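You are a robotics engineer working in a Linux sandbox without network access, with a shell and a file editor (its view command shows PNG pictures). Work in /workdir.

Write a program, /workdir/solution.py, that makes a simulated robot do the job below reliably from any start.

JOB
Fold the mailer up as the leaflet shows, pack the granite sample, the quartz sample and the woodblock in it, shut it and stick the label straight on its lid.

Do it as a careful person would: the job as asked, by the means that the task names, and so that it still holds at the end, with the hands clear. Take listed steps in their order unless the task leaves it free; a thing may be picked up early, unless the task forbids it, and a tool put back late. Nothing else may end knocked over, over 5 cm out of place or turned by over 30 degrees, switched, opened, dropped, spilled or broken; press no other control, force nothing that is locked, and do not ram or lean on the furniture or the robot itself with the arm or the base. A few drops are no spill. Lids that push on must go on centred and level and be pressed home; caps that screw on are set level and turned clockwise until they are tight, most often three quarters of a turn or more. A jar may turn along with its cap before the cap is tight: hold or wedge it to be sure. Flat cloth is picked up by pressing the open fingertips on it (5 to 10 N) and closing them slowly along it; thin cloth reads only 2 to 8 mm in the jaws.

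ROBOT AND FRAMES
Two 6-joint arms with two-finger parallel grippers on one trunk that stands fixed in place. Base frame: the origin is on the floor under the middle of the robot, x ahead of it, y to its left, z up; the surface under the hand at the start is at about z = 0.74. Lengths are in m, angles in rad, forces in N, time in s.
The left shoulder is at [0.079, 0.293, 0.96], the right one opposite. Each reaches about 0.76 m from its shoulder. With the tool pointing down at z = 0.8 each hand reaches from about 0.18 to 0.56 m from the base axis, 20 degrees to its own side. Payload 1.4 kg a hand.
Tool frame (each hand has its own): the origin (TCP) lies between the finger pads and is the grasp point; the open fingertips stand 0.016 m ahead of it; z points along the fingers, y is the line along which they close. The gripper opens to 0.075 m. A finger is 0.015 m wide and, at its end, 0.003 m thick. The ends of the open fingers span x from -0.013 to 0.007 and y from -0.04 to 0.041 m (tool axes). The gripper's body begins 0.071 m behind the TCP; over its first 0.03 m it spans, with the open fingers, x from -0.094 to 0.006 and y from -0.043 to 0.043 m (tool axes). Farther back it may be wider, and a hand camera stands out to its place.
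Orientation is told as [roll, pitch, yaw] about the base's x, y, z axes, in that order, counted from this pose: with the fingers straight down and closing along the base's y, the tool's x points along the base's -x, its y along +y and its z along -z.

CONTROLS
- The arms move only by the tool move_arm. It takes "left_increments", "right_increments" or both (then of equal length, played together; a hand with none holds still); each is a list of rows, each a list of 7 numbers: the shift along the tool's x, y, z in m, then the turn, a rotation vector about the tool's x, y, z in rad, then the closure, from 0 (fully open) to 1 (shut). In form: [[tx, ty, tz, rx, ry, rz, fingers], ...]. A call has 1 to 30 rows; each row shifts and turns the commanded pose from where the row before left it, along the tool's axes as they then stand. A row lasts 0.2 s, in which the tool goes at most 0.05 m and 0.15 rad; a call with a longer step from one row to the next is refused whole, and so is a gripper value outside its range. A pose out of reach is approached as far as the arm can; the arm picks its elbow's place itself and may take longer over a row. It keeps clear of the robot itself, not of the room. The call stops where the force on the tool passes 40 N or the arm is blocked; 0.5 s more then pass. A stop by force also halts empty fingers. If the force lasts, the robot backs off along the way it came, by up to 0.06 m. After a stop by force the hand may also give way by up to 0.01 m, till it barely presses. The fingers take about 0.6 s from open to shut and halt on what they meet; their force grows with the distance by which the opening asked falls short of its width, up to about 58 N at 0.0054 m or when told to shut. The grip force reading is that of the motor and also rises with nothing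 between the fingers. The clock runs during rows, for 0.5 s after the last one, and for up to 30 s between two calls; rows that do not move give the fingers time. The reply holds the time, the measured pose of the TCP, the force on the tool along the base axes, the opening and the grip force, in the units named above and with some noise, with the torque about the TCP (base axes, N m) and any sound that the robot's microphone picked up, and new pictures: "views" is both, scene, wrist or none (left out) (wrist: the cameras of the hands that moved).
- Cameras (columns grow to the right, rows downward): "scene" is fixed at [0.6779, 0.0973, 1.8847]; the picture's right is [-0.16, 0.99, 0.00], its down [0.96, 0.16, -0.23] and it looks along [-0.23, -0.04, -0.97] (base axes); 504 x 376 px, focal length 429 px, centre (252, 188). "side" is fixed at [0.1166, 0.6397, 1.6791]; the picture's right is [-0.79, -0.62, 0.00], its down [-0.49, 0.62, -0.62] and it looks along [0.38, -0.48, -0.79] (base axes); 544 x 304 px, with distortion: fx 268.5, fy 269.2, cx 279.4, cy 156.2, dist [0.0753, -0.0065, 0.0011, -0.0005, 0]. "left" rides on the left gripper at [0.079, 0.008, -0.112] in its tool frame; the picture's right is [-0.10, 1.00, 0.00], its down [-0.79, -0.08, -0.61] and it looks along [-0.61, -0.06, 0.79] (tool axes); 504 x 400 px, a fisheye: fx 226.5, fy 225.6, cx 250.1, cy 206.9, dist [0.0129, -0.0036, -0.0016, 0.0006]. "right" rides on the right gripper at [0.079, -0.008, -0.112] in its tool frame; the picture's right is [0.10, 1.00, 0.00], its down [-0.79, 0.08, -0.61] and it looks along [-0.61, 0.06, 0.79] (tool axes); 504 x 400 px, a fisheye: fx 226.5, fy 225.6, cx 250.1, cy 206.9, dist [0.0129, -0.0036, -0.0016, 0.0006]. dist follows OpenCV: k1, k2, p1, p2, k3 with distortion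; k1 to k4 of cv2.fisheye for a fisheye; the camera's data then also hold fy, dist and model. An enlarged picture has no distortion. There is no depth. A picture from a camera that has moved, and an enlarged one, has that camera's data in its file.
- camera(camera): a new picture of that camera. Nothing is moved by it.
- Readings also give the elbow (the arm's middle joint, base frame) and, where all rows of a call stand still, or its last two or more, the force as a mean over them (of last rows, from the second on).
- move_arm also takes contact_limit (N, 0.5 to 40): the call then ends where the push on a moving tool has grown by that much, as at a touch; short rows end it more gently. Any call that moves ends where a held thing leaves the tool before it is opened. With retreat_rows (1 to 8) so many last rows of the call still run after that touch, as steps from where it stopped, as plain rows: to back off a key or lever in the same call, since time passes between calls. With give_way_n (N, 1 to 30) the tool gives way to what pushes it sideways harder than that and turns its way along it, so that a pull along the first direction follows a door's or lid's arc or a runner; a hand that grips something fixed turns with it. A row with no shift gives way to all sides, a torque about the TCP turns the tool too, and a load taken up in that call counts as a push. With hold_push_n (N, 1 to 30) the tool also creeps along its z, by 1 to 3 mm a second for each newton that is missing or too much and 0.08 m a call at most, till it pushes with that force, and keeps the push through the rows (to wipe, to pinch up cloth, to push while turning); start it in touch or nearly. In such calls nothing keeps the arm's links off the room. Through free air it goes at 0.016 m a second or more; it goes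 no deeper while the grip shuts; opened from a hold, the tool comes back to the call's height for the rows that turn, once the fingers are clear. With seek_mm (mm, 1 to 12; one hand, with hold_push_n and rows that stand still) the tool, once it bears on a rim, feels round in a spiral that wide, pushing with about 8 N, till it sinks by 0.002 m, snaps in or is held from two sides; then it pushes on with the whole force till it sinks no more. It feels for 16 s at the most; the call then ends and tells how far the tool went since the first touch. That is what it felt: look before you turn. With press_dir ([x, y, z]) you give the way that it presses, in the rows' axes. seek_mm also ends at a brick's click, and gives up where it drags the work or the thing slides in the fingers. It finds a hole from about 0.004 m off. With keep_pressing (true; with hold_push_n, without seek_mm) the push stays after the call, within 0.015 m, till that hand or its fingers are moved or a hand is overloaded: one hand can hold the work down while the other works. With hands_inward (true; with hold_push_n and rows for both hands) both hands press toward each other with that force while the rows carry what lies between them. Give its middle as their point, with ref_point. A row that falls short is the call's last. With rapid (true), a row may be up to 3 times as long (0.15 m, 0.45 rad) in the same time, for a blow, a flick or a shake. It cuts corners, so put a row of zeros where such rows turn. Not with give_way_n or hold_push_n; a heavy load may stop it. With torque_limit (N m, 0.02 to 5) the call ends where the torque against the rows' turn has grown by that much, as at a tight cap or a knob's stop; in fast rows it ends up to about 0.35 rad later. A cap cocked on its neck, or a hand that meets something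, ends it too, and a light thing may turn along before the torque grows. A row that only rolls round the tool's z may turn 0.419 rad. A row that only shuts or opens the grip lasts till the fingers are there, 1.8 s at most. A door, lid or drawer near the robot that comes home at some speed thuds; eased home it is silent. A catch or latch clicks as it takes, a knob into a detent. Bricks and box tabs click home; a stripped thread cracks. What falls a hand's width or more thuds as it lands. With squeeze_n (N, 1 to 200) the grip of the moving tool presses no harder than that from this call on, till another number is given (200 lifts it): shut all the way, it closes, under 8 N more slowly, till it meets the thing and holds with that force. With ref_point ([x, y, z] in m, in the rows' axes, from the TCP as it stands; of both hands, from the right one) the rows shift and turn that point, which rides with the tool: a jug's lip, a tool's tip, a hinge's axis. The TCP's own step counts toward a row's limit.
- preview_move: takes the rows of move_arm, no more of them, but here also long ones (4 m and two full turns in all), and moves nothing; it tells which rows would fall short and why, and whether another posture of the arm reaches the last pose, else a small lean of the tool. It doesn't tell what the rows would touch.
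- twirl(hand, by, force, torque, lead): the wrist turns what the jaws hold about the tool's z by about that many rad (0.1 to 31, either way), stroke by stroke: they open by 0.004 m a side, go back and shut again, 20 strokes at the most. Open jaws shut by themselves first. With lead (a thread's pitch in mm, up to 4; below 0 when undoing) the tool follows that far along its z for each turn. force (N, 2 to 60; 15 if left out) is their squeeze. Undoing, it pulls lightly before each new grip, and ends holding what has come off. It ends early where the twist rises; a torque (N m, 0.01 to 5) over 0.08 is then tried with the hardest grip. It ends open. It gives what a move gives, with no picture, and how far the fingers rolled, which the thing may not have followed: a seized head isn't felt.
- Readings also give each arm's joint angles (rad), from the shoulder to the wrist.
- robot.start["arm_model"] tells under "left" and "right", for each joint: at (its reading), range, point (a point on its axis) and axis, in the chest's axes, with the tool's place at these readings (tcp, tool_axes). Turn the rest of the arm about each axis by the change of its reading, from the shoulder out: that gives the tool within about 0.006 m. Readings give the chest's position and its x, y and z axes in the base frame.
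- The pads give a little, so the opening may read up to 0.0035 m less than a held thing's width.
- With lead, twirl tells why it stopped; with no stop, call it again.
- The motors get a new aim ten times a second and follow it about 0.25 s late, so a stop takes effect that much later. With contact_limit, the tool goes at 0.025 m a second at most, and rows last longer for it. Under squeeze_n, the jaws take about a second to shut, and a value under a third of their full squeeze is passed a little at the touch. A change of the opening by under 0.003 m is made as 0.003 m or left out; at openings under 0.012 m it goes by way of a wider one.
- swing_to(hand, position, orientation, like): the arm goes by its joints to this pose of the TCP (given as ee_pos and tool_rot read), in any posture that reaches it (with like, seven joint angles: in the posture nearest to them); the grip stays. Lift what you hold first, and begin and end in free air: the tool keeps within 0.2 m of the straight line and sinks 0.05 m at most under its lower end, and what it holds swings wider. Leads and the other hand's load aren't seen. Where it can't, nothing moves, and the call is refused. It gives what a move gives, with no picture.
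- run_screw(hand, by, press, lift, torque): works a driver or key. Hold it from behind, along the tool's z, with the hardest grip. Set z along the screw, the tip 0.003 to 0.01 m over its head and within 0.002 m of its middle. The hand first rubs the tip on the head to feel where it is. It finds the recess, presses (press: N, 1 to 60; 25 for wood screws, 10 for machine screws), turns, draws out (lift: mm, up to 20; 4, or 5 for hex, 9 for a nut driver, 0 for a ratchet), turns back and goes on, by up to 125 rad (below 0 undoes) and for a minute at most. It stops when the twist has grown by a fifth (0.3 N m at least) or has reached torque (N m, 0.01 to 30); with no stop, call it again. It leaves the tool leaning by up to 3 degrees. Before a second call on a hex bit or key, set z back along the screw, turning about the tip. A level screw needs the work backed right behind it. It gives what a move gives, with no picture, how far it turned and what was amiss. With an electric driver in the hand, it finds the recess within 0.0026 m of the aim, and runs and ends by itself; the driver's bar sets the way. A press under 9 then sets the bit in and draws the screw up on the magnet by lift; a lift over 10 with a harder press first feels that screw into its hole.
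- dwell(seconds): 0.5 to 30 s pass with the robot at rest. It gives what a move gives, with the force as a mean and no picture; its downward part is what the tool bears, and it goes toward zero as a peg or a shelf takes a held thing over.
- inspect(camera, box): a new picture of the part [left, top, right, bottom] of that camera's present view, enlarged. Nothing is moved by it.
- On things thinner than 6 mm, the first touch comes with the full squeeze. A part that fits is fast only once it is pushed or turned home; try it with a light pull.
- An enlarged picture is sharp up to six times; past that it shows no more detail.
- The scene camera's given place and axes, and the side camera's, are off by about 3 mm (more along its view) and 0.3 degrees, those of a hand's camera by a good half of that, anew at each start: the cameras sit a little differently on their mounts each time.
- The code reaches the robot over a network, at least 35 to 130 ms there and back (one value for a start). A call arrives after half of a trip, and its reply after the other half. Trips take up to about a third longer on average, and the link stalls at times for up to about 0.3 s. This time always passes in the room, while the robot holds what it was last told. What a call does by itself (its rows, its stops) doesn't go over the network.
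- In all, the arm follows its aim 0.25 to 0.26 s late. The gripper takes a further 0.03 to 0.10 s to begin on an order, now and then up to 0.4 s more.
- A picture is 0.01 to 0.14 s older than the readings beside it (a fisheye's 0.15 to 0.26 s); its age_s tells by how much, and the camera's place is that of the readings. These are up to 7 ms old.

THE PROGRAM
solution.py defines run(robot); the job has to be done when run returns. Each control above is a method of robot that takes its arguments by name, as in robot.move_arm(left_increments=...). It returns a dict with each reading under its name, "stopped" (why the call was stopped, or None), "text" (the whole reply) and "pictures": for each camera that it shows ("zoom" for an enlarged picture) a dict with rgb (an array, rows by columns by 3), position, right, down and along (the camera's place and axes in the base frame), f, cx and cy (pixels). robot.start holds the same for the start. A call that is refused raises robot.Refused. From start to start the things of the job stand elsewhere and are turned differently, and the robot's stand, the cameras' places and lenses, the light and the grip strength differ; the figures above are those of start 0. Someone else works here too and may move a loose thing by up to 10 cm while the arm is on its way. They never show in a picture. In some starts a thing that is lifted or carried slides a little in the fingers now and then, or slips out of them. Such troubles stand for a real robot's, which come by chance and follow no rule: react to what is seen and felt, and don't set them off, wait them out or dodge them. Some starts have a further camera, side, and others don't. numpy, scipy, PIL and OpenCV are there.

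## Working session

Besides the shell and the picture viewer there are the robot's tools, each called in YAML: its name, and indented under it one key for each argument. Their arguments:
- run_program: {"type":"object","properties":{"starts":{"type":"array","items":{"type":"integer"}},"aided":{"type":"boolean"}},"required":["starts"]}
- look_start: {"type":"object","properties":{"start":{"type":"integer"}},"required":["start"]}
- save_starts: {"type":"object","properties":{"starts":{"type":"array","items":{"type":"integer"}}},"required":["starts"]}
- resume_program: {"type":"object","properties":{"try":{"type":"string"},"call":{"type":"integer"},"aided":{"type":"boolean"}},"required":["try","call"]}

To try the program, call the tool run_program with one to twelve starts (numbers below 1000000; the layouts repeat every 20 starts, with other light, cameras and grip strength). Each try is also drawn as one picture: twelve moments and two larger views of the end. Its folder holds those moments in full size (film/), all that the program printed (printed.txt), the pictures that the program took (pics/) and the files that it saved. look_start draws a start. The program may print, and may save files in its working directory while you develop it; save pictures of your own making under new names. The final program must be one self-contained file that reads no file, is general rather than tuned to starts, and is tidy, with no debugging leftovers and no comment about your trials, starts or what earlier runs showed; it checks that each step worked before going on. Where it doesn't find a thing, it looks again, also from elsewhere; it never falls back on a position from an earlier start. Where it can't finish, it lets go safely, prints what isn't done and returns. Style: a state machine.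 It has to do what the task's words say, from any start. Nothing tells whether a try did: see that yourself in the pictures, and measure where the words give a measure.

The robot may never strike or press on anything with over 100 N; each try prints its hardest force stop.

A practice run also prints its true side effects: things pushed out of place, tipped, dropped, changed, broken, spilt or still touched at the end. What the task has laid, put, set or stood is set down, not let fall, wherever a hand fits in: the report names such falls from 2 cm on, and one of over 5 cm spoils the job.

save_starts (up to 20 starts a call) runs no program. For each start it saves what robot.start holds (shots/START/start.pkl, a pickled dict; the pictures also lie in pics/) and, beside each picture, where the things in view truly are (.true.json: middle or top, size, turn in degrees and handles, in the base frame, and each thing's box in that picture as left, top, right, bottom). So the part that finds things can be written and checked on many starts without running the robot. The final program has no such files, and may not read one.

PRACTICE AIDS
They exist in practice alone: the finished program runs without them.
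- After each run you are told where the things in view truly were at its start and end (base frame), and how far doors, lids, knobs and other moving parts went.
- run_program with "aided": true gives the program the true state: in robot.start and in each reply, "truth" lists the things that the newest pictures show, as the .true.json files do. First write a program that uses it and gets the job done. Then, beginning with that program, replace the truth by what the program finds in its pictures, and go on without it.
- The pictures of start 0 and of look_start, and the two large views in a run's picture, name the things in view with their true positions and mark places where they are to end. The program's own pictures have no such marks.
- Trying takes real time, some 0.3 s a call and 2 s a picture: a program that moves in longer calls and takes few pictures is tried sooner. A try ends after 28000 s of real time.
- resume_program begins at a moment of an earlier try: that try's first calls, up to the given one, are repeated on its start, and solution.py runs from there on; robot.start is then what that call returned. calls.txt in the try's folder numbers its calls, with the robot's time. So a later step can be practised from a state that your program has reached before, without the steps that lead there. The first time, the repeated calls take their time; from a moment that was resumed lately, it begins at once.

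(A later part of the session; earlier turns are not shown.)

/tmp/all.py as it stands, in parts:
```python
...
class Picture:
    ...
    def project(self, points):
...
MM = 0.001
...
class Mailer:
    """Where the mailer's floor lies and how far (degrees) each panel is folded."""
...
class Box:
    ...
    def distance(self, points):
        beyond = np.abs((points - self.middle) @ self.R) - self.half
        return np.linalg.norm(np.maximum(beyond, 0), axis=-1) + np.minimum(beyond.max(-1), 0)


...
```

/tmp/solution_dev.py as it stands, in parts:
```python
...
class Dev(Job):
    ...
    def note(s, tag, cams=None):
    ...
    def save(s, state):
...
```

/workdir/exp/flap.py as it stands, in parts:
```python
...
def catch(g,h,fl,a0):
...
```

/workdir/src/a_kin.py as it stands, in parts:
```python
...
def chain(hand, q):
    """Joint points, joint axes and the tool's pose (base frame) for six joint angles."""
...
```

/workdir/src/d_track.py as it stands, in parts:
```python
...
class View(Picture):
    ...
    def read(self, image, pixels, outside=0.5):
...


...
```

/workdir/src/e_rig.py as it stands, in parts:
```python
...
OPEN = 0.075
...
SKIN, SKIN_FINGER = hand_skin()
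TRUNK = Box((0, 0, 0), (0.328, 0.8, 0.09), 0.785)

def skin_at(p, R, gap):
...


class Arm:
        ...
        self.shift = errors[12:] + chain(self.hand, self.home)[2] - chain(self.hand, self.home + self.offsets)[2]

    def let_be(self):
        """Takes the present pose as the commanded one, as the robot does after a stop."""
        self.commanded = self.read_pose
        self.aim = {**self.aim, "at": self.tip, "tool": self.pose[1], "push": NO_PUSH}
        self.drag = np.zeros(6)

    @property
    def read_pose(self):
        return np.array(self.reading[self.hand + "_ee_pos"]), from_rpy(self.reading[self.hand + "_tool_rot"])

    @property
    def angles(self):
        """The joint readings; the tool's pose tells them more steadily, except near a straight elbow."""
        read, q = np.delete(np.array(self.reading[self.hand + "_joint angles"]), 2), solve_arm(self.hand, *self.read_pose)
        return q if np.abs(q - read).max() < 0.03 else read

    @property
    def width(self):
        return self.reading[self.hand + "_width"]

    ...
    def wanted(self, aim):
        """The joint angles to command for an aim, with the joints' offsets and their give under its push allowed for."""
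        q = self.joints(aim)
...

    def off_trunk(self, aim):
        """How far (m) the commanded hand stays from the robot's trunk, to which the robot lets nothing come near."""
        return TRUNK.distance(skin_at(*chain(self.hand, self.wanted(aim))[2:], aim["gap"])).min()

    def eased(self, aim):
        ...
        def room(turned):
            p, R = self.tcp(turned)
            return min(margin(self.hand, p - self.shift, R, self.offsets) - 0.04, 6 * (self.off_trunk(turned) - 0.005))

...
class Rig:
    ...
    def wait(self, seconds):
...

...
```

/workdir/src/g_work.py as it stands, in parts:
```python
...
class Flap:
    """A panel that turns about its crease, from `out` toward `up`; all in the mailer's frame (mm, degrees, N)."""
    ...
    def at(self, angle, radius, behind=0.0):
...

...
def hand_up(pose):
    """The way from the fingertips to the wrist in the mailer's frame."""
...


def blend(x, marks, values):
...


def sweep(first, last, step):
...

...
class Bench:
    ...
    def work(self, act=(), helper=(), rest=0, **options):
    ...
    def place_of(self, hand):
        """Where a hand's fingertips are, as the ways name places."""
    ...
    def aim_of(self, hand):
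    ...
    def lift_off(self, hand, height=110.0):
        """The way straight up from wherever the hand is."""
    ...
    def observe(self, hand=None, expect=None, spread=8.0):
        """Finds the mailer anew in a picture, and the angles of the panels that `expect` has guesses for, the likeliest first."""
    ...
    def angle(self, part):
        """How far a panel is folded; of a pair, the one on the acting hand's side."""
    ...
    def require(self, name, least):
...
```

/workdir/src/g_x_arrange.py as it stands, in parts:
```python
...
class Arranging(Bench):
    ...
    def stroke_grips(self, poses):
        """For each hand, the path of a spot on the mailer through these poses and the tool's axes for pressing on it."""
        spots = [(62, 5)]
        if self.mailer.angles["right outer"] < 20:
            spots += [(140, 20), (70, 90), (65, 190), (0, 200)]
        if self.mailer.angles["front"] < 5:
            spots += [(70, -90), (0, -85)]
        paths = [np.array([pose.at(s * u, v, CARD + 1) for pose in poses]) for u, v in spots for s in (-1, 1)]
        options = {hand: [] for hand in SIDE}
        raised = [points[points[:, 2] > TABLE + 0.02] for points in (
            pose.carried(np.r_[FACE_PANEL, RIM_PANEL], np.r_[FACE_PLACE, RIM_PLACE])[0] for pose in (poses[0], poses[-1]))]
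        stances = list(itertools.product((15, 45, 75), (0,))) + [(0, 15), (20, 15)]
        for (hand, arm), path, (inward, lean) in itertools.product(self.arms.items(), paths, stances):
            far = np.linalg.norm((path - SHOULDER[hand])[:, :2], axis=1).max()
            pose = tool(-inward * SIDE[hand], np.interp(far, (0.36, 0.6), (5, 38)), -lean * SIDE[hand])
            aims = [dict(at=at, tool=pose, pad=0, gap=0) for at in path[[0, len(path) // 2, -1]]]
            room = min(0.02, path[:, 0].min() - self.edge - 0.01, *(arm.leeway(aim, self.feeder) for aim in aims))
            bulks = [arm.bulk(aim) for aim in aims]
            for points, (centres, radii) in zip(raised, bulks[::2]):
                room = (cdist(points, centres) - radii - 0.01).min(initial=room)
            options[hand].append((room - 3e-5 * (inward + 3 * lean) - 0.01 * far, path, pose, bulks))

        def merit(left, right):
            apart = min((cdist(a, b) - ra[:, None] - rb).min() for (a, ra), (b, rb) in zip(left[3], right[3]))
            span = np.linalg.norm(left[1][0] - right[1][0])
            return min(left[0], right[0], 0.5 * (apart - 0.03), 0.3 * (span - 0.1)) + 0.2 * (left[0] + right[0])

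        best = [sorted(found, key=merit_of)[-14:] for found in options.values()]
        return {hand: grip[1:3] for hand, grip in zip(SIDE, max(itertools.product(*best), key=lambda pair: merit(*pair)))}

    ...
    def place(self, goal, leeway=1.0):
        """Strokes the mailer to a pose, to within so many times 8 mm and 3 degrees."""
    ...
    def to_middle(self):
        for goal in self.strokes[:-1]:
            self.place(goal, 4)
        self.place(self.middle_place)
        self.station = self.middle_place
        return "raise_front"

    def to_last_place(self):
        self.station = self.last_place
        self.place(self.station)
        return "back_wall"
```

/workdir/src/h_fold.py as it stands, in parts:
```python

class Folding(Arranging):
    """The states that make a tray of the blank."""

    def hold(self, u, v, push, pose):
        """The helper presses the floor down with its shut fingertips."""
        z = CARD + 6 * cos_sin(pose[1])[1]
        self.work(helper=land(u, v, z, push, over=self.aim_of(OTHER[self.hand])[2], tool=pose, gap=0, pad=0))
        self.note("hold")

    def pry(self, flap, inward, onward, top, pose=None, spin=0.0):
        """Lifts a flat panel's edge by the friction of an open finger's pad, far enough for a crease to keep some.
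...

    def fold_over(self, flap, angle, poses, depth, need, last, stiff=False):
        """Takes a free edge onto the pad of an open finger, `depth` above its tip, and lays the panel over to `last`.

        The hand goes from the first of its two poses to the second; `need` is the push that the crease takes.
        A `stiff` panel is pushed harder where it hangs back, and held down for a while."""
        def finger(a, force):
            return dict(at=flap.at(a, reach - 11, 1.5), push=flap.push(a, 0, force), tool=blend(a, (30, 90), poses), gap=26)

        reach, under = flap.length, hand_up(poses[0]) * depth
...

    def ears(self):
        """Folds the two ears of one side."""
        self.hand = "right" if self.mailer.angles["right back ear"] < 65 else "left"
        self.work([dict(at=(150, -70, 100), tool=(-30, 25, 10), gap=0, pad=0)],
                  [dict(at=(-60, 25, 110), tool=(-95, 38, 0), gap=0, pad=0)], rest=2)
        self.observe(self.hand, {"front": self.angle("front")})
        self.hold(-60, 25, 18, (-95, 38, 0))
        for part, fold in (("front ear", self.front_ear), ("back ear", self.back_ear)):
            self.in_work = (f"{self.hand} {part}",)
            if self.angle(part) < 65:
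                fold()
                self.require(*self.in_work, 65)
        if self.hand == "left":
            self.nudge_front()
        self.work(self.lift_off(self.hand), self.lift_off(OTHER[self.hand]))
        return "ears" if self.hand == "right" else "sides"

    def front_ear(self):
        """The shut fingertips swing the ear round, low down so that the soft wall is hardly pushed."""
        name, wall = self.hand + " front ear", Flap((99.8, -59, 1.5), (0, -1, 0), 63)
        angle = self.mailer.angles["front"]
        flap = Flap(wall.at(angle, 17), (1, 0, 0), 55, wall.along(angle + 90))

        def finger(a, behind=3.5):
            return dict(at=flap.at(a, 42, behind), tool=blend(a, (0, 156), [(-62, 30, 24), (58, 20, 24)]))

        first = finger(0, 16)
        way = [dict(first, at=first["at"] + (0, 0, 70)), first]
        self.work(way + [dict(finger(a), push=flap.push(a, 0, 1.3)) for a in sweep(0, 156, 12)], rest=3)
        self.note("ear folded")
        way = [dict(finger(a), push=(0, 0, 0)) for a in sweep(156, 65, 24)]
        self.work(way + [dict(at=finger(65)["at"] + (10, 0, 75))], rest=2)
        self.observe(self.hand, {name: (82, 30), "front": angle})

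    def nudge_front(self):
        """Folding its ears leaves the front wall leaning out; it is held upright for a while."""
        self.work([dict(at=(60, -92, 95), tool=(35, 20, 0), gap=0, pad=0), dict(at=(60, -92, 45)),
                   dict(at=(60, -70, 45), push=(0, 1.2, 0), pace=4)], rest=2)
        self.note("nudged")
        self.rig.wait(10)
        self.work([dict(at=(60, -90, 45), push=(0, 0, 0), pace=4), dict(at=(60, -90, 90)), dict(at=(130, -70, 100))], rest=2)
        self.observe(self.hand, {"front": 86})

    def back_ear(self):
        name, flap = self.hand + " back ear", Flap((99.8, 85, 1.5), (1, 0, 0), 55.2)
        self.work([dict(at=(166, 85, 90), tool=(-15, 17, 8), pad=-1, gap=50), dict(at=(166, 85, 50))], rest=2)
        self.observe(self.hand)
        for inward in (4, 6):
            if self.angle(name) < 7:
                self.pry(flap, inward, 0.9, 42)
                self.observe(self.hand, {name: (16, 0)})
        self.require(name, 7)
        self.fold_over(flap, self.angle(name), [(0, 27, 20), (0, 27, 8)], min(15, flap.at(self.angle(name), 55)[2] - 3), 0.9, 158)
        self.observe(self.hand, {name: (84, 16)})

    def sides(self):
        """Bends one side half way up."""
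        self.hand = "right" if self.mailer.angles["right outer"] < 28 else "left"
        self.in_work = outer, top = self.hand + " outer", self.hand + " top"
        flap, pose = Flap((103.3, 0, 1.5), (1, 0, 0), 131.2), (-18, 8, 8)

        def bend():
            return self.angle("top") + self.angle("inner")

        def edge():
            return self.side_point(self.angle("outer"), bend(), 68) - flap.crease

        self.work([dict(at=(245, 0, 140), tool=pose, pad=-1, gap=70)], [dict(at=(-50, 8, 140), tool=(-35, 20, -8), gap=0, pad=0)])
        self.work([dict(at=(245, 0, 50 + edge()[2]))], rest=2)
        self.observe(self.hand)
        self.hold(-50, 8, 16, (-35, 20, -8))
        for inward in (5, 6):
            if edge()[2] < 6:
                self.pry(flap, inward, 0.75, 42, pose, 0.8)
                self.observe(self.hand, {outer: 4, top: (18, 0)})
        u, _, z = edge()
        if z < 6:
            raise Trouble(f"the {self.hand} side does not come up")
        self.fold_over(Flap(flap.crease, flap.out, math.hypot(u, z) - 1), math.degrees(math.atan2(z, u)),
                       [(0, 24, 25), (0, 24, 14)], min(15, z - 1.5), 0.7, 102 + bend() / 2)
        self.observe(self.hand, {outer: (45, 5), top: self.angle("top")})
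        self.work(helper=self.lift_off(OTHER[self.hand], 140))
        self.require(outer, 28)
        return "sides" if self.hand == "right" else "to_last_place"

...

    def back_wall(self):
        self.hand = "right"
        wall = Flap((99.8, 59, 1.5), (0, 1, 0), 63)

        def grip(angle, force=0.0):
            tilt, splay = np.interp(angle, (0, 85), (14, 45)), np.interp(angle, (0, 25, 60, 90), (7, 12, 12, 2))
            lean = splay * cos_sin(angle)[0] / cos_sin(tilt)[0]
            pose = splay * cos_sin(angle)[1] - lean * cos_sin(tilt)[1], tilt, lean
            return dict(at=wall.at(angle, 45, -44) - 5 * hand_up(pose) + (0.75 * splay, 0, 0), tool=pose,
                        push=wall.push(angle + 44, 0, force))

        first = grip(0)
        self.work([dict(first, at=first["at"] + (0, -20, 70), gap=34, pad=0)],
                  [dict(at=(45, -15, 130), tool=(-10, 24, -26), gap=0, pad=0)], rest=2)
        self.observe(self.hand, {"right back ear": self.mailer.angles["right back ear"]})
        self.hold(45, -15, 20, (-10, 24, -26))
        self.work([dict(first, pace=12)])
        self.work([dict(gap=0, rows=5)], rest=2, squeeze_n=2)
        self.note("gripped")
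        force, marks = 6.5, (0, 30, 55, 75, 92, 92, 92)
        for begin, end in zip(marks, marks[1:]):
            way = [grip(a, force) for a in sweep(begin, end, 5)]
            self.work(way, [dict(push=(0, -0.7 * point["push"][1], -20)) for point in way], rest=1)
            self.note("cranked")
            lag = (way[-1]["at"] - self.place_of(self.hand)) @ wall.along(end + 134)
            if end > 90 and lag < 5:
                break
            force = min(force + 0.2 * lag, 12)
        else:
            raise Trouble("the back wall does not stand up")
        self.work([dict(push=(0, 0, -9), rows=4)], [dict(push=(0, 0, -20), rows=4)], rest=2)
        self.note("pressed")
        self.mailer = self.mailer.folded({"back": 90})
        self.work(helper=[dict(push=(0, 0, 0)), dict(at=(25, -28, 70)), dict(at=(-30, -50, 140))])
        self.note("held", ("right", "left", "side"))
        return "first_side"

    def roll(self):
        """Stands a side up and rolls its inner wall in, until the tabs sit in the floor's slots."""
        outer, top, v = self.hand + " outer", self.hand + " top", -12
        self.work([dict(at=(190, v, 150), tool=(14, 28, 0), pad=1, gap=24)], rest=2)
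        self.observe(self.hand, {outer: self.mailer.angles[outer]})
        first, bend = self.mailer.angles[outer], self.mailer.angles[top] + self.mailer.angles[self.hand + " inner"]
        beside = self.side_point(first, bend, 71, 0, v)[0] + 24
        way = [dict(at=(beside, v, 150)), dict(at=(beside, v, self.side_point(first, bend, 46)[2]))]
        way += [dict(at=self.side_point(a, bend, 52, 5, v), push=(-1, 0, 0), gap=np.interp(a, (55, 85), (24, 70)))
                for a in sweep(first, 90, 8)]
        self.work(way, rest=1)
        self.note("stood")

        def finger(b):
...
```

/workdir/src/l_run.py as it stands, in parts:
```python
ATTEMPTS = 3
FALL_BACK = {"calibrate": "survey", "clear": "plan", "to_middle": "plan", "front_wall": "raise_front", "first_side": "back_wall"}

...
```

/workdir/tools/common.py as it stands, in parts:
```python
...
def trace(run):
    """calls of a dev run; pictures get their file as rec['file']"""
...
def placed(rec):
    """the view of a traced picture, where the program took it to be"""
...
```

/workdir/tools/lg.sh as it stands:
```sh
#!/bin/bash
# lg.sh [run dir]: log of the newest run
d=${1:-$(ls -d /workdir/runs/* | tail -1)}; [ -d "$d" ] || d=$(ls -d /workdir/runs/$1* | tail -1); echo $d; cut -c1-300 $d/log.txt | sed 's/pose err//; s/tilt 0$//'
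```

```bash
cd /workdir; python3 - <<'EOF'
import re
def sub(f,a,b,n=1):
    s=open(f).read(); assert s.count(a)>=1,(f,a[:60]); open(f,'w').write(s.replace(a,b) if n==0 else s.replace(a,b,n))
E='src/e_rig.py'
sub(E,'(0.328, 0.8, 0.09), 0.785)','(0.328, 0.8, 0.083), 0.785)')
sub(E,'''stays from the robot's trunk, to which the robot lets nothing come near."""
        return TRUNK.distance(skin_at(*chain(self.hand, self.wanted(aim))[2:], aim["gap"])).min()''','''stays from the robot's trunk, where the robot reckons with open fingers."""
        return TRUNK.distance(skin_at(*chain(self.hand, self.wanted(aim))[2:], OPEN)).min()''')
sub(E,'self.off_trunk(turned) - 0.005','self.off_trunk(turned) - 0.011')

H='src/h_fold.py'
s=open(H).read()
a=s.index('    def fold_over('); b=s.index('    def ears(self)')
new='''    def catch(self, flap, angle, poses, depth, need, inward, top=50, gap=26):
        """Takes a free edge onto the pad of an open finger, `depth` above its tip, and lifts it from `angle` to `top`.

        The hand goes from the first of its two poses toward the second; `need` is the push that the crease takes."""
        reach, under = flap.length, hand_up(poses[0]) * depth
        edge, beside = flap.at(angle, reach), flap.at(0, reach + 9)
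        gaps = self.arms[self.hand].aim["gap"] / MM, gap
        way = [dict(at=(*beside[:2], max(edge[2] - under[2], 0) + 22)), dict(at=(*beside[:2], edge[2] - under[2]), pace=4),
               dict(at=edge - under, tool=poses[0], push=flap.push(angle, min(inward, 2), 0), pace=5), dict(rows=2)]
        for a in sweep(angle, max(angle, top), 5)[1:]:
            share = min(1, (a - angle) / 15)
            way.append(dict(at=flap.at(a, reach) - under, push=flap.push(a, max(min(inward, 2), share * inward), share * need),
                            tool=blend(a, (30, 90), poses), gap=np.interp(a, (20, 60), gaps)))
        self.work(way)
        self.note("caught")

    def lay_over(self, flap, poses, radius, need, last, gap=26):
        """Pushes a caught panel over to `last` with the fingertip, and lets it come back."""
        self.work([dict(at=flap.at(a, radius, 1.5), push=flap.push(a, 0, 1.2 * need), tool=blend(a, (30, 90), poses), gap=gap)
                   for a in sweep(60, last, 9)], rest=2)
        self.note("folded")
        self.let_back(flap, radius, last)

    def let_back(self, flap, radius, angle):
        way = [dict(at=flap.at(a, radius, 1.5), push=(0, 0, 0), gap=np.interp(a, (80, 120), (45, 26))) for a in sweep(angle, 70, 16)]
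        self.work(way + [dict(at=(*flap.at(70, radius)[:2], flap.length + 32))], rest=2)

    def front_overhangs(self):
        return self.mailer.at(80, -122, 0)[0] < self.edge - 0.003

    def start_front(self):
        """The front wall is too stiff to be pried up. Its ear is not, and lets a pad slide in as far as the wall's corner."""
        ear, spot = "right front ear", (10, -5)
        self.hand, self.in_work = "right", ("front", ear)
        if self.front_overhangs() or self.angle("front") > 25:
            return "raise_front"
        self.work([dict(at=(166, -80, 100), tool=(-18, 8, 8), pad=-1, gap=40)], [dict(at=(*spot, 100), tool=FRONT_HOLD, gap=0, pad=0)])
        self.work([dict(at=(166, -80, 50))], [dict(at=(*spot, 40))], rest=2)
        self.observe(self.hand)
        if self.angle("front") > 6:
            self.work([dict(at=(166, -80, 100))])
            return "raise_front"
        self.hold(*spot, 19, FRONT_HOLD)
        for push in (4, 5):
            if self.angle(ear) < 8:
                self.pry(Flap((99.8, -80, 1.5), (1, 0, 0), 55.2), push, 0.9, 36)
                self.observe(self.hand, {ear: (12, 0, 25)})
        self.require(ear, 7)
        self.work([dict(at=(160, -100, 70)), dict(at=(124, -133, 45), tool=(106, 2, -26), pad=1, gap=70)], rest=2)
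        self.observe(self.hand, {ear: self.angle(ear)})
        self.work([dict(at=(124, -129, 14)), dict(at=(124, -129, -1), pace=4), dict(push=(0, 0, -2), rows=2), dict(push=(0, 0, -0.5))], rest=1)
        z = self.place_of(self.hand)[2]
        self.work([dict(at=(124, -118, z), push=(0, 2.5, 0), pace=3), dict(rows=2)]
                  + [dict(at=(u, -118, z + 0.5), push=(-0.6 * n, n, 0.35 * n), pace=4) for u, n in ((116, 3), (108, 4.2), (100, 5.5))], rest=2)
        self.note("zipped")
        wall, under = Flap((self.place_of(self.hand)[0], -59, 1.5), (0, -1, 0), 63), hand_up((92, 2, -26)) * 6
        self.work([dict(at=wall.at(a, 63) - under, push=wall.push(a, 4.5, min(3.5, a / 4)) - (2, 0, 0), rows=1 + (a < 8))
                   for a in sweep(7, 42, 5)], rest=1)
        self.note("lifted")
        self.work([dict(at=wall.at(20, 63) - under, push=(0, 0, 0), rows=4), dict(at=wall.at(20, 76) - under, rows=2),
                   dict(at=(80, -133, 40), tool=FRONT_POSES[0], gap=75)], rest=2)
        self.observe(self.hand, {"front": (15, 0), ear: self.angle(ear)})
        self.require("front", 5)
        return "raise_front"

    def before_front(self, spot):
        """Brings the right hand before the front wall, while the left one holds the floor down at a spot."""
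        self.hand, self.in_work = "right", ("front",)
        if np.linalg.norm(self.aim_of("left")[:2] - spot) < 2 and self.aim_of("left")[2] < 10:
            return
        act = [dict(at=(80, -133, 100), tool=FRONT_POSES[0], pad=1, gap=75)] if self.aim_of("right")[2] > 60 else []
        self.work(act, self.lift_off("left", 40) + [dict(at=(*spot, max(self.aim_of("left")[2], 40)), tool=FRONT_HOLD, gap=0, pad=0)])
        self.work([dict(at=(80, -133, 40 + self.angle("front") / 3))], [dict(at=(*spot, 40))], rest=2)
        self.observe(self.hand, {"front": self.angle("front")})
        self.hold(*spot, 19, FRONT_HOLD)

    def raise_front(self):
        """The front wall is taken from below and bent half way up, with the floor held close to it."""
        if self.mailer.angles["front"] > 23:
            return "front_wall"
        self.before_front((10, -5))
        depth = 15 if self.front_overhangs() else min(15, FRONT_WALL.at(self.angle("front"), 63)[2] - 3)
        self.catch(FRONT_WALL, self.angle("front"), FRONT_POSES[:1] * 2, depth, 3.5, 4.1, 68, 34)
        under = hand_up(FRONT_POSES[0]) * depth
        self.work([dict(at=FRONT_WALL.at(a, 63) - under, push=(0, 0, 0), gap=60) for a in (60, 45, 30)]
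                  + [dict(at=(80, -133, 50), gap=75)], rest=2)
        self.observe(self.hand, {"front": (30, 10)})
        self.require("front", 17)
        return "front_wall"

    def front_wall(self):
        """The front wall is bent well over and held there, so that it stands by itself.

        Its ears jam against the side panels on the way; it is pushed harder until they give."""
        def finger(a, force):
            return dict(at=FRONT_WALL.at(a, 52, 1.5), tool=blend(a, (30, 90), FRONT_POSES), gap=26,
                        push=FRONT_WALL.push(min(a, np.interp(a, (120, 140), (88, 135))), 0, force))

        self.before_front((37, 30))
        self.catch(FRONT_WALL, self.angle("front"), FRONT_POSES, 15, 3.5, 4.1)
        force = 4.5
        self.work([finger(a, force) for a in sweep(60, 112, 9)], rest=2)
        for a in (112, 120, 120, 124, 124, 124):
            if self.aim_of(self.hand)[1] - self.place_of(self.hand)[1] < 5:
                break
            force = min(force + 2, 11)
            self.work([dict(finger(a, force), rows=3)], [dict(push=(0, -0.4 * force, -19), rows=3)], rest=5)
            self.note("forced")
        self.work([finger(a, 7.5) for a in sweep(124, 148, 6)], [dict(push=(0, 0, -19), rows=3)], rest=2)
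        self.rig.wait(15)
        self.note("folded")
        self.let_back(FRONT_WALL, 52, 148)
        self.observe(self.hand, {"front": (88, 55, 15), "right front ear": (-8, 10)})
        self.work(helper=self.lift_off("left"))
        self.require("front", 72)
        return "ears"

'''
s=s[:a]+new+s[b:]
s=s.replace('''

class Folding(Arranging):''','''

FRONT_WALL = Flap((80, -59, 1.5), (0, -1, 0), 63)
FRONT_POSES = [(92, 2, -19), (90, 35, -18)]
FRONT_HOLD = (-52, 28, -26)


class Folding(Arranging):''',1)
open(H,'w').write(s)
sub(H,'''        if self.hand == "left":
            self.nudge_front()
''','')
sub(H,'[(-62, 30, 24), (58, 20, 24)]','[(-62, 20, 12), (58, 20, 24)]')
sub(H,'first = finger(0, 16)','first = finger(0, 21)')
s=open(H).read()
a=s.index('    def nudge_front('); b=s.index('    def back_ear(')
s=s[:a]+s[b:]
s=s.replace('''    def back_wall(self):''','''    def nudge_front(self):
        """The work on the ears and sides leaves the front wall leaning out; it is held upright for a while."""
        self.hand, self.in_work = "left", ("front",)
        self.work([dict(at=(60, -92, 110), tool=(35, 20, 0), gap=0, pad=0)], [dict(at=(-50, 8, 120), tool=(-35, 20, -8), gap=0, pad=0)], rest=2)
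        self.observe(self.hand, {"front": self.angle("front")})
        self.hold(-50, 8, 12, (-35, 20, -8))
        self.work([dict(at=(60, -92, 45)), dict(at=(60, -70, 45), push=(0, 1.2, 0), pace=4)], rest=2)
        self.note("nudged")
        self.rig.wait(10)
        self.work([dict(at=(60, -90, 45), push=(0, 0, 0), pace=4), dict(at=(60, -90, 110))], self.lift_off("right", 130), rest=2)
        self.observe(self.hand, {"front": 86})
        return "back_wall"

    def back_wall(self):''')
open(H,'w').write(s)
sub(H,'''        self.fold_over(flap, self.angle(name), [(0, 27, 20), (0, 27, 8)], min(15, flap.at(self.angle(name), 55)[2] - 3), 0.9, 158)
''','''        poses = [(0, 27, 20), (0, 27, 8)]
        self.catch(flap, self.angle(name), poses, min(15, flap.at(self.angle(name), 55)[2] - 3), 0.9, 2.5)
        self.lay_over(flap, poses, 44, 0.9, 158)
''')
sub(H,'''        self.fold_over(Flap(flap.crease, flap.out, math.hypot(u, z) - 1), math.degrees(math.atan2(z, u)),
                       [(0, 24, 25), (0, 24, 14)], min(15, z - 1.5), 0.7, 102 + bend() / 2)
''','''        flap, poses = Flap(flap.crease, flap.out, math.hypot(u, z) - 1), [(0, 24, 25), (0, 24, 14)]
        self.catch(flap, math.degrees(math.atan2(z, u)), poses, min(28, z - 1.5), 0.7, np.interp(bend(), (8, 28), (2.2, 0.9)), gap=34)
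        self.lay_over(flap, poses, flap.length - 20, 0.7, 102 + bend() / 2, gap=34)
''')
sub(H,'''        self.hand = "right"
        wall = Flap((99.8, 59, 1.5), (0, 1, 0), 63)
''','''        """The back wall is cranked up by its ear, which may turn but not slide in the jaws, and is kept there."""
        self.hand, self.in_work = "right", ("back",)
        wall = Flap((99.8, 59, 1.5), (0, 1, 0), 63)
''')
sub(H,'''        self.work([dict(gap=0, rows=5)], rest=2, squeeze_n=2)
        self.note("gripped")
''','''        for squeeze in (2, 7, 12):
            self.work([dict(gap=0, rows=5)], rest=2, squeeze_n=squeeze)
            self.note("gripped %d" % squeeze)
            if self.arms[self.hand].squeeze > 7.5:
                break
''')
sub(H,'''        self.work([dict(push=(0, 0, -9), rows=4)], [dict(push=(0, 0, -20), rows=4)], rest=2)
        self.note("pressed")
''','''        self.work([dict(push=(0, 0, -10), rows=4)], [dict(push=(0, 0, -20), rows=4)], rest=2)
        self.work([dict(rows=3)], squeeze_n=200)
        self.note("pressed")
''')
sub(H,'''        self.observe(self.hand, {outer: self.mailer.angles[outer]})
        first, bend''','''        self.observe(self.hand, {outer: self.mailer.angles[outer], "back": (90, 45, 22)})
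        self.require("back", 80)
        self.in_work = (outer, top, "back") if self.hand == "left" else (outer, top)
        first, bend''')
sub(E,'''    @property
    def push(self):''','''    @property
    def squeeze(self):
        return self.reading[self.hand + "_finger_force"]

    @property
    def push(self):''')
G='src/g_x_arrange.py'
sub(G,'return "raise_front"','return "start_front"')
sub(G,'''        self.place(self.station)
        return "back_wall"''','''        self.place(self.station, 1.6)
        return "nudge_front"''')
sub(G,'''        spots = [(62, 5)]
        if self.mailer.angles["right outer"] < 20:
            spots += [(140, 20), (70, 90), (65, 190), (0, 200)]
''','''        spots, stances = [(48, 15)], [(0, 8), (20, 8), (20, 0)]
        if self.mailer.angles["right outer"] < 20:
            spots = [(62, 5), (140, 20), (70, 90), (65, 190), (0, 200)]
            stances = [(15, 0), (45, 0), (75, 0), (0, 15), (20, 15)]
''')
sub(G,'''        stances = list(itertools.product((15, 45, 75), (0,))) + [(0, 15), (20, 15)]
''','')
sub(G,'0.3 * (span - 0.1))','0.3 * (span - 0.08))')
sub('src/l_run.py','"front_wall": "raise_front", ','"raise_front": "start_front", "front_wall": "start_front",\n             ')
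EOF
grep -n "def tool" -A8 src/a_kin.py; ls runs | tr '\n' ' ' | cut -c1-1500; sed -n 1,55p src/b_cam.py | grep -n "def \|class "
```

```text
51:def tool(heading, tilt=0.0, lean=0.0):
52-    """The tool pointing down with its bulk toward `heading`, tilted back from it and leaning to its right (degrees)."""
53-    return rot(EZ, math.radians(heading)) @ rot(EY, -math.radians(tilt)) @ rot(EX, math.radians(lean)) @ DOWN
54-
55-
56-def cos_sin(degrees):
57-    return math.cos(math.radians(degrees)), math.sin(math.radians(degrees))
58-
59-
002_start4 003_start2 004_start2 005_start2 006_start12 006_start17 006_start2 007_start12 007_start2 007_start8 008_start12 008_start17 008_start2 009_start12 009_start17 009_start2 010_start12 010_start17 010_start2 010_start8 011_start12 011_start17 011_start2 011_start3 011_start8 012_start12 012_start17 012_start2 012_start8 013_start12 013_start17 013_start2 014_start1 014_start12 014_start18 014_start2 014_start5 014_start8 015_start17 015_start2 015_start3 016_start1 016_start17 016_start18 016_start2 017_start1 017_start18 017_start2 018_start2 019_start2 020_start2 021_start2 022_start2 023_start2 024_start2 025_start2 026_start2 027_start2 028_start2 029_start2 030_start2 031_start2 032_start2 033_start2 034_start2 035_start2 036_start2 037_start2 038_start2 039_start2 040_start2 041_start2 042_start2 043_start2 044_start2 045_start2 046_start2 047_start1 047_start10 047_start11 047_start13 047_start15 047_start16 047_start17 047_start19 047_start4 047_start6 047_start7 047_start9 048_start0 048_start1 048_start12 048_start13 048_start16 048_start18 048_start3 048_start4 048_start5 048_start6 048_start8 048_start9 049_start2 050_start2 050_start3 050_start4 050_start8 051_start12 051_start17 051_start2 051_start3 051_start8 052_start12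 052_start17 052_start2 052_start8 053_start12 053_start2 053_start3 053_start8 054_start2 055_start2 056_start20 056_start21 056_start22 056_start23 056_start25 056_start26 056_start27 056_start28 056_start30 056_start32 056_start36 
3:class Picture:
6:    def __init__(self, data):
15:    def project(self, points):
34:    def rays(self, pixels):
49:    def on_level(self, pixels, z):
53:    def sample(self, points, image=None):
```

```bash
cd /workdir; grep -l "stowed" runs/*/log.txt; tools/lg.sh 039 | grep -v "^hold" | tail -32 | cut -c1-170; cat tools/see.py | head -20; cat tools/common.py
```

```text
runs/039_start2/log.txt
drawn #308 t508 l [208 165  59] d[ 3 -6 -7] F[0 0 0] w0.0/43 | back=89 lfe=90 lbe=90 lo=90 lt=86 li=94 |  [0.8 2.7 1.1] 0.6 
== pack #309 t510
drawn #314 t521 l [289 169  59] d[ 4 -6 -5] F[1 1 0] w0.0/44 | back=89 lfe=90 lbe=90 lo=90 lt=86 li=94 |  [0.8 2.7 1.1] 0.6 
== pack #315 t522
gripped #320 t534 l [288 182  18] d[  3  -9 -12] F[0 1 0] w39.3/54 | back=89 lfe=90 lbe=90 lo=90 lt=86 li=94 |  [0.8 2.7 1.1] 0.6 
  look #323 left n=180   [-0.5  2.7  1. ] 0.2 
set down #326 t546 l [-4 12 10] d[-1 -4  1] F[ 0  2 -5] w39.3/54 | fron=89 back=89 lfe=90 lbe=90 lo=90 li=94 rfe=90 ro=90 rt=81 ri=99 |  [-0.5  2.7  1. ] 0.2 
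stowed #328 t550 l [190 -40 130] d[ 2 -6 -3] F[0 0 0] w46.7/0 | fron=89 back=89 lfe=90 lbe=90 lo=90 lt=86 li=94 |  [-0.5  2.7  1. ] 0.2 
== wings #329 t551
  look #331 right n=196   [-3.5  2.5  1.7] 0.6 
wing #336 t565 l [124  29 120] d[ 2 -4 -6] F[-2 -2  0] w0.0/44 r [-97 -21  68] d[-4 -2  1] F[  3   2 -20] w0.0/44 | lbe=90 lo=90 lt=86 li=94 lw=41 rfe=90 ro=90 rt=81 ri=9
wing #338 t568 l [ 89  19 120] d[ 3 -5 -5] F[-2  0  1] w0.0/44 r [-97 -21  68] d[-4 -3  1] F[  4   4 -20] w0.0/43 | lbe=90 lo=90 lt=86 li=94 lw=91 rfe=90 ro=90 rt=81 ri=9
wing #340 t570 l [ 54  49 120] d[ 4 -6 -9] F[0 0 0] w0.0/44 r [-97 -21  68] d[-3 -2  1] F[  2   3 -20] w0.0/43 | lid=-4 lbe=90 lo=90 lt=86 li=94 lw=153 rfe=90 ro=90 rt=81
wing bent #343 t583 l [140 -10 130] d[ 2 -8 -5] F[ 0 -1  0] w0.0/44 r [-97 -21  68] d[-3 -1  1] F[  3   2 -20] w0.0/44 | fron=90 lfe=90 lo=90 lt=86 lw=91 rfe=90 ro=90 rt=
  look #347 left n=156   [1.7 2.1 1.5] 0.5 
wing #352 t596 r [124  29 120] d[4 4 0] F[-1 -2  0] w0.0/44 l [-99 -17  68] d[ 1 -7  0] F[  1   3 -22] w0.0/44 | lfe=90 lbe=90 lo=90 lt=88 li=91 lw=91 ro=90 rt=81 ri=98 r
wing #354 t598 r [ 89  19 120] d[ 5  3 -2] F[-2 -1  1] w0.0/43 l [-99 -17  68] d[ 1 -7  0] F[  1   2 -20] w0.0/44 | lfe=90 lbe=90 lo=90 lt=88 li=91 lw=91 ro=90 rt=81 ri=9
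wing #356 t600 r [ 54  49 120] d[ 2  0 -1] F[0 2 0] w0.0/44 l [-99 -17  68] d[ 1 -7  1] F[  1   2 -21] w0.0/44 | lid=-5 lfe=90 lbe=90 lo=90 lt=88 li=91 lw=91 rt=81 ri=98 
wing bent #359 t612 r [140 -10 130] d[ 3 -5 -4] F[ 1 -1  1] w0.0/43 l [-99 -17  68] d[ 1 -7  0] F[  1   2 -20] w0.0/44 | fron=90 lfe=90 lbe=90 lo=90 lt=89 li=91 lw=91 ro=
== tuck #361 t614
gripped #363 t621 r [ 58  59 205] d[ 1 -1 -8] F[0 0 0] w2.1/57 l [-99 -17  68] d[ 1 -7  0] F[  1   2 -20] w0.0/44 | fron=90 lid=2 tuck=-1 lfe=90 lbe=90 lo=90 lt=89 li=91 
cranked #366 t625 r [ 58  41 197] d[ 1 -3 -4] F[2 0 0] w2.1/58 l [-99 -17  68] d[ 1 -6  1] F[  2   1 -20] w0.0/44 | fron=90 lid=5 tuck=38 lfe=90 lbe=90 lo=90 lt=89 li=90 
cranked #369 t628 r [ 58  63 182] d[1 0 2] F[ 1  2 -2] w2.1/57 l [-99 -17  68] d[ 2 -6  1] F[  0   1 -19] w0.0/44 | fron=90 lid=-5 tuck=83 lfe=90 lbe=90 lo=90 lt=89 li=90
tuck bent #373 t636 r [ 99  11 219] d[ 2 -3 -2] F[0 0 1] w30.0/0 l [-99 -17  68] d[ 2 -6  1] F[  2   1 -20] w0.0/44 | fron=90 lid=2 tuck=46 lfe=90 lbe=90 lo=90 lt=89 li=9
== shut #375 t637
over #377 t641 r [ 10  39 218] d[ 0 -1 -3] F[-1  0  0] w0.0/43 l [-99 -17  68] d[ 2 -7  0] F[  1   3 -20] w0.0/44 | fron=90 lid=2 tuck=46 lfe=90 lbe=90 lo=90 lt=89 li=90 
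pushed #379 t644 r [ 10  -7 163] d[5 8 0] F[-1  1 -2] w0.0/44 l [-99 -17  68] d[ 2 -6  1] F[  1   1 -20] w0.0/44 | fron=90 lid=33 tuck=47 lfe=90 lbe=90 lo=90 lt=89 li=90 
pushed #382 t647 r [ 10 -47 100] d[ 4 23 17] F[ 0  0 -2] w0.0/43 l [-99 -17  68] d[ 2 -6  1] F[  0   1 -20] w0.0/44 | fron=90 lid=61 tuck=46 lfe=90 lbe=90 lo=90 lt=89 li=
pushed #385 t650 r [ 10 -56  70] d[ 0 24 21] F[ 0 -1 -2] w0.0/43 l [-99 -17  68] d[ 2 -6  1] F[  1   1 -20] w0.0/44 | fron=90 lid=78 tuck=46 lfe=90 lbe=90 lo=90 lt=89 li=
let go #388 t652 r [ 10 -70 150] d[1 1 0] F[0 0 1] w0.0/44 l [-99 -17  68] d[ 2 -7  0] F[  1   1 -19] w0.0/43 | fron=90 lid=45 tuck=46 lfe=90 lbe=90 lo=90 lt=89 li=90 lw=
pressed #391 t658 r [ 10 -42  66] d[ -1 -24  -4] F[  1   3 -10] w0.0/44 l [-99 -17  68] d[ 2 -6  0] F[  0   1 -18] w0.0/44 | fron=91 lid=86 tuck=52 lfe=90 lbe=90 lo=90 lt
shut #395 t671 r [ 10 -42 110] d[  0 -10  -3] F[0 1 0] w0.0/43 | fron=91 lid=66 tuck=49 lfe=90 lbe=90 lo=90 lt=89 li=90 lw=91 rw=96 |  [ 0.4 -3.8  1.5] -1.5 
"""see.py cols scale RUN:n,n,.. [RUN:n..] -> view/a.png (pictures by call number)"""
exec(open('/workdir/tools/common.py').read())
cols,scale=int(sys.argv[1]),float(sys.argv[2]);ims=[]
for a in sys.argv[3:]:
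    run,ns=a.split(':');tr=trace(run)
    for n in ns.split(','):
        over=n.endswith('o');r=tr[int(n.rstrip('o'))]
        im=overlay(placed(r),Mailer(*r['mailer']),1,allrim=True) if over else Image.open(r['file']).convert('RGB')
        if r['cams'][0] in SIDE: im=im.rotate(180)
        im=im.resize((int(im.width*scale),int(im.height*scale)),Image.BICUBIC);ImageDraw.Draw(im).text((3,3),'%s #%s %s'%(run,n,r['opts'].get('camera')),fill=(255,255,0));ims.append(im)
W,H=max(i.width for i in ims),max(i.height for i in ims)
M=Image.new('RGB',(W*min(cols,len(ims)),H*-(-len(ims)//cols)))
for k,im in enumerate(ims): M.paste(im,(k%cols*W,k//cols*H))
M.save('/workdir/view/a.png')
import sys,json,pickle,glob,os
_src=''.join(open(_f).read() for _f in sorted(glob.glob('/workdir/src/[a-y]_*.py')));open('/tmp/all.py','w').write(_src);exec(compile(_src,'/tmp/all.py','exec'))
def to_rpy(R): return Rotation.from_matrix(R @ DOWN).as_euler('xyz')
from PIL import Image,ImageDraw
np.set_printoptions(precision=4,suppress=True,linewidth=200)
def load(f):
    f=f[:-4] if f.endswith('.png') else f
    d=json.load(open(f+'.json'));d['rgb']=np.array(Image.open(f+'.png').convert('RGB'));return Picture(d)
def plane(pic,o,a,b,ra,rb,res,grid=0.01):
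    A,B=np.meshgrid(np.arange(ra[0],ra[1],res),np.arange(rb[1],rb[0],-res))
    im=Image.fromarray(pic.sample(o+A[...,None]*a+B[...,None]*b))
    if grid:
        d=ImageDraw.Draw(im,'RGBA')
        for k in range(int(np.ceil(ra[0]/grid)),int(ra[1]/grid)+1):
            x=(k*grid-ra[0])/res;d.line([x,0,x,im.height],fill=(0,255,255,160 if k%5==0 else 50))
            if k%2==0:d.text((x+1,0),str(round(k*grid*1000)),fill=(255,255,0))
        for k in range(int(np.ceil(rb[0]/grid)),int(rb[1]/grid)+1):
            y=(rb[1]-k*grid)/res;d.line([0,y,im.width,y],fill=(0,255,255,160 if k%5==0 else 50))
            if k%2==0:d.text((0,y),str(round(k*grid*1000)),fill=(255,255,0))
    return im
HALF=np.array([(0,-111),(8,-114),(11,-122),(100.5,-122),(100.5,-120.5),(130,-118.5),(155,-104),(155,-61.5),(167,-60.5),(167,-56.5),(234.5,-53.5),(234.5,53.5),(167,56.5),(167,60.5),(155,61.5),(155,104),(130,118.5),(100.5,120.5),(100,126.5),(110,131),(120,139),(130,150),(138,161),(146.5,174),(146.5,211.5),(92.5,230),(92.5,237),(87.5,237),(87.5,272),(86,280),(81,287.5),(74,292.5),(65,294)])*1e-3
OUT=np.r_[HALF,HALF[::-1]*[-1,1]]
def truth(i):
    th={}
    for f in glob.glob(f'/workdir/shots/{i}/pics/*.true.json'):
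        for e in json.load(open(f))['things']: th[e['name']]=e
    return th
def loadv(f):
    f=f[:-4] if f.endswith('.png') else f
    d=json.load(open(f+'.json'));d['rgb']=np.array(Image.open(f+'.png').convert('RGB'));return View(d)
def overlay(v,m,scale=2,guess=None,allrim=False):
    im=Image.fromarray(v.rgb).resize((v.rgb.shape[1]*scale,v.rgb.shape[0]*scale),Image.BICUBIC);d=ImageDraw.Draw(im)
    def dots(px,col):
        for x,y in (px+0.5)*scale-0.5: d.rectangle([x-.5,y-.5,x+.5,y+.5],fill=col)
    if guess: dots(outline_points(v,guess)[2],(255,255,0))
    if allrim:
        fr=list(m.frames().values());dots(v.project(np.array([fr[n][1]+fr[n][0][:,:2]@uv*MM for n,uv in zip(RIM_PANEL,RIM_PLACE)])),(0,255,255))
    _,P,px,ac=outline_points(v,m)
    if len(px):
        e=find_edges(v,px,ac,3);ok=np.abs(e)<1.2;dots(px[ok],(0,255,0));dots(px[~ok],(255,0,0))
    return im
def trace(run):
    """calls of a dev run; pictures get their file as rec['file']"""
    d=sorted(glob.glob('/workdir/runs/%s*'%run),key=len)[0] if not run.startswith('/') else run;out=[]
    with open(d+'/trace.pkl','rb') as f:
        while True:
            try: out.append(pickle.load(f))
            except EOFError: break
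    fs=[f for f in sorted(glob.glob(d+'/pics/*.png'),key=lambda f:int(os.path.basename(f).split('_')[0]))]
    pics=[r for r in out if r['cams']]
    for r,f in zip(pics[::-1],fs[::-1]):
        assert f.endswith(r['cams'][0]+'.png'),(f,r['cams']);r['file']=f
    return {r['n']:r for r in out}
def placed(rec):
    """the view of a traced picture, where the program took it to be"""
    v=loadv(rec['file']);c=rec['cams'][0]
    if c in SIDE:
        a=Arm.__new__(Arm);a.hand=c;a.home=solve_arm(c,np.array([0.38,0.3*SIDE[c],0.85]),DOWN);a.__dict__.update({k:x for k,x in rec['arms'][c].items() if k!='q'});a.place_view(v,rec['arms'][c]['q'])
    elif rec['opts'].get('camera')=='scene':
        v.position=v.position+rec['scene_error'][:3];v.axes=v.axes@from_rotvec(rec['scene_error'][3:]).T
    return v
```

```bash
cd /workdir; python3 tools/see.py 3 0.9 039_start2:323,328,331 2>&1 | tail -3
```

```text
(no output)
```

View /workdir/view/a.png

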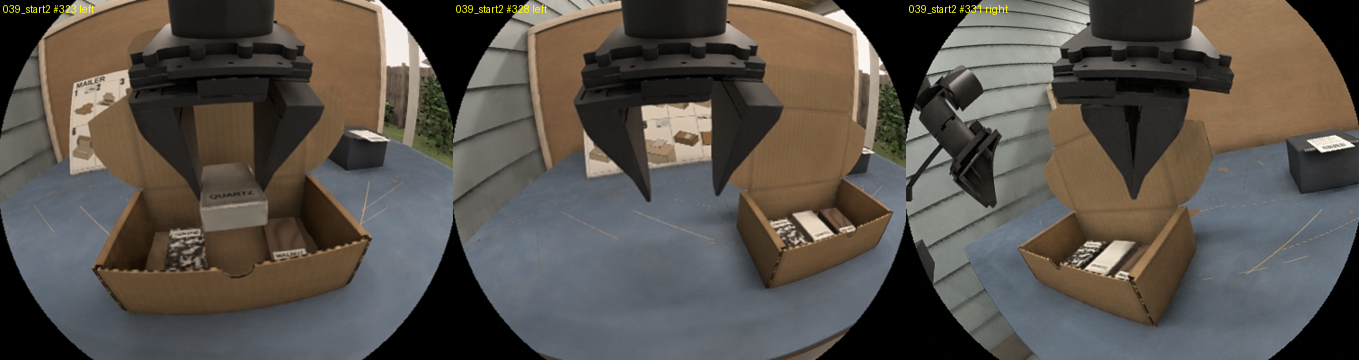

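```bash
cd /workdir; cat > /tmp/t1.py <<'EOF'
exec(open('/workdir/tools/common.py').read())
tr=trace('039_start2');ims=[]
for n in (323,328,331):
    r=tr[n];v=placed(r);m=Mailer(*r['mailer'])
    U,V=np.meshgrid(np.arange(-100,100,0.5),np.arange(60,-60,-0.5))
    P=m.p+np.stack([U,V,0*U+21],-1)@m.R.T*MM
    px=v.project(P);rgb=v.read(v.rgb,px);t=v.read(v.tone,px)
    print(n,np.round(t[60,::20],2))
    ims.append(np.r_[rgb,np.repeat(np.clip(t*160,0,255).astype(np.uint8)[...,None],3,2)])
Image.fromarray(np.concatenate(ims,1)).save('/workdir/view/a.png')
EOF
python3 /tmp/t1.py
```

```text
323 [1.3  1.31 0.92 0.82 0.46 0.46 0.48 0.58 0.5  0.5  0.51 0.53 0.5  0.51 0.54 0.91 0.88 0.9  0.98 1.57]
328 [0.99 0.97 1.08 1.07 0.46 0.47 0.45 0.86 0.59 0.48 0.49 0.5  0.67 1.2  0.85 0.87 0.83 0.86 1.32 1.32]
331 [1.25 1.21 1.22 0.66 0.46 0.45 0.44 0.53 0.8  0.47 0.47 0.47 0.5  0.81 0.88 0.98 1.05 1.13 1.11 1.08]
```

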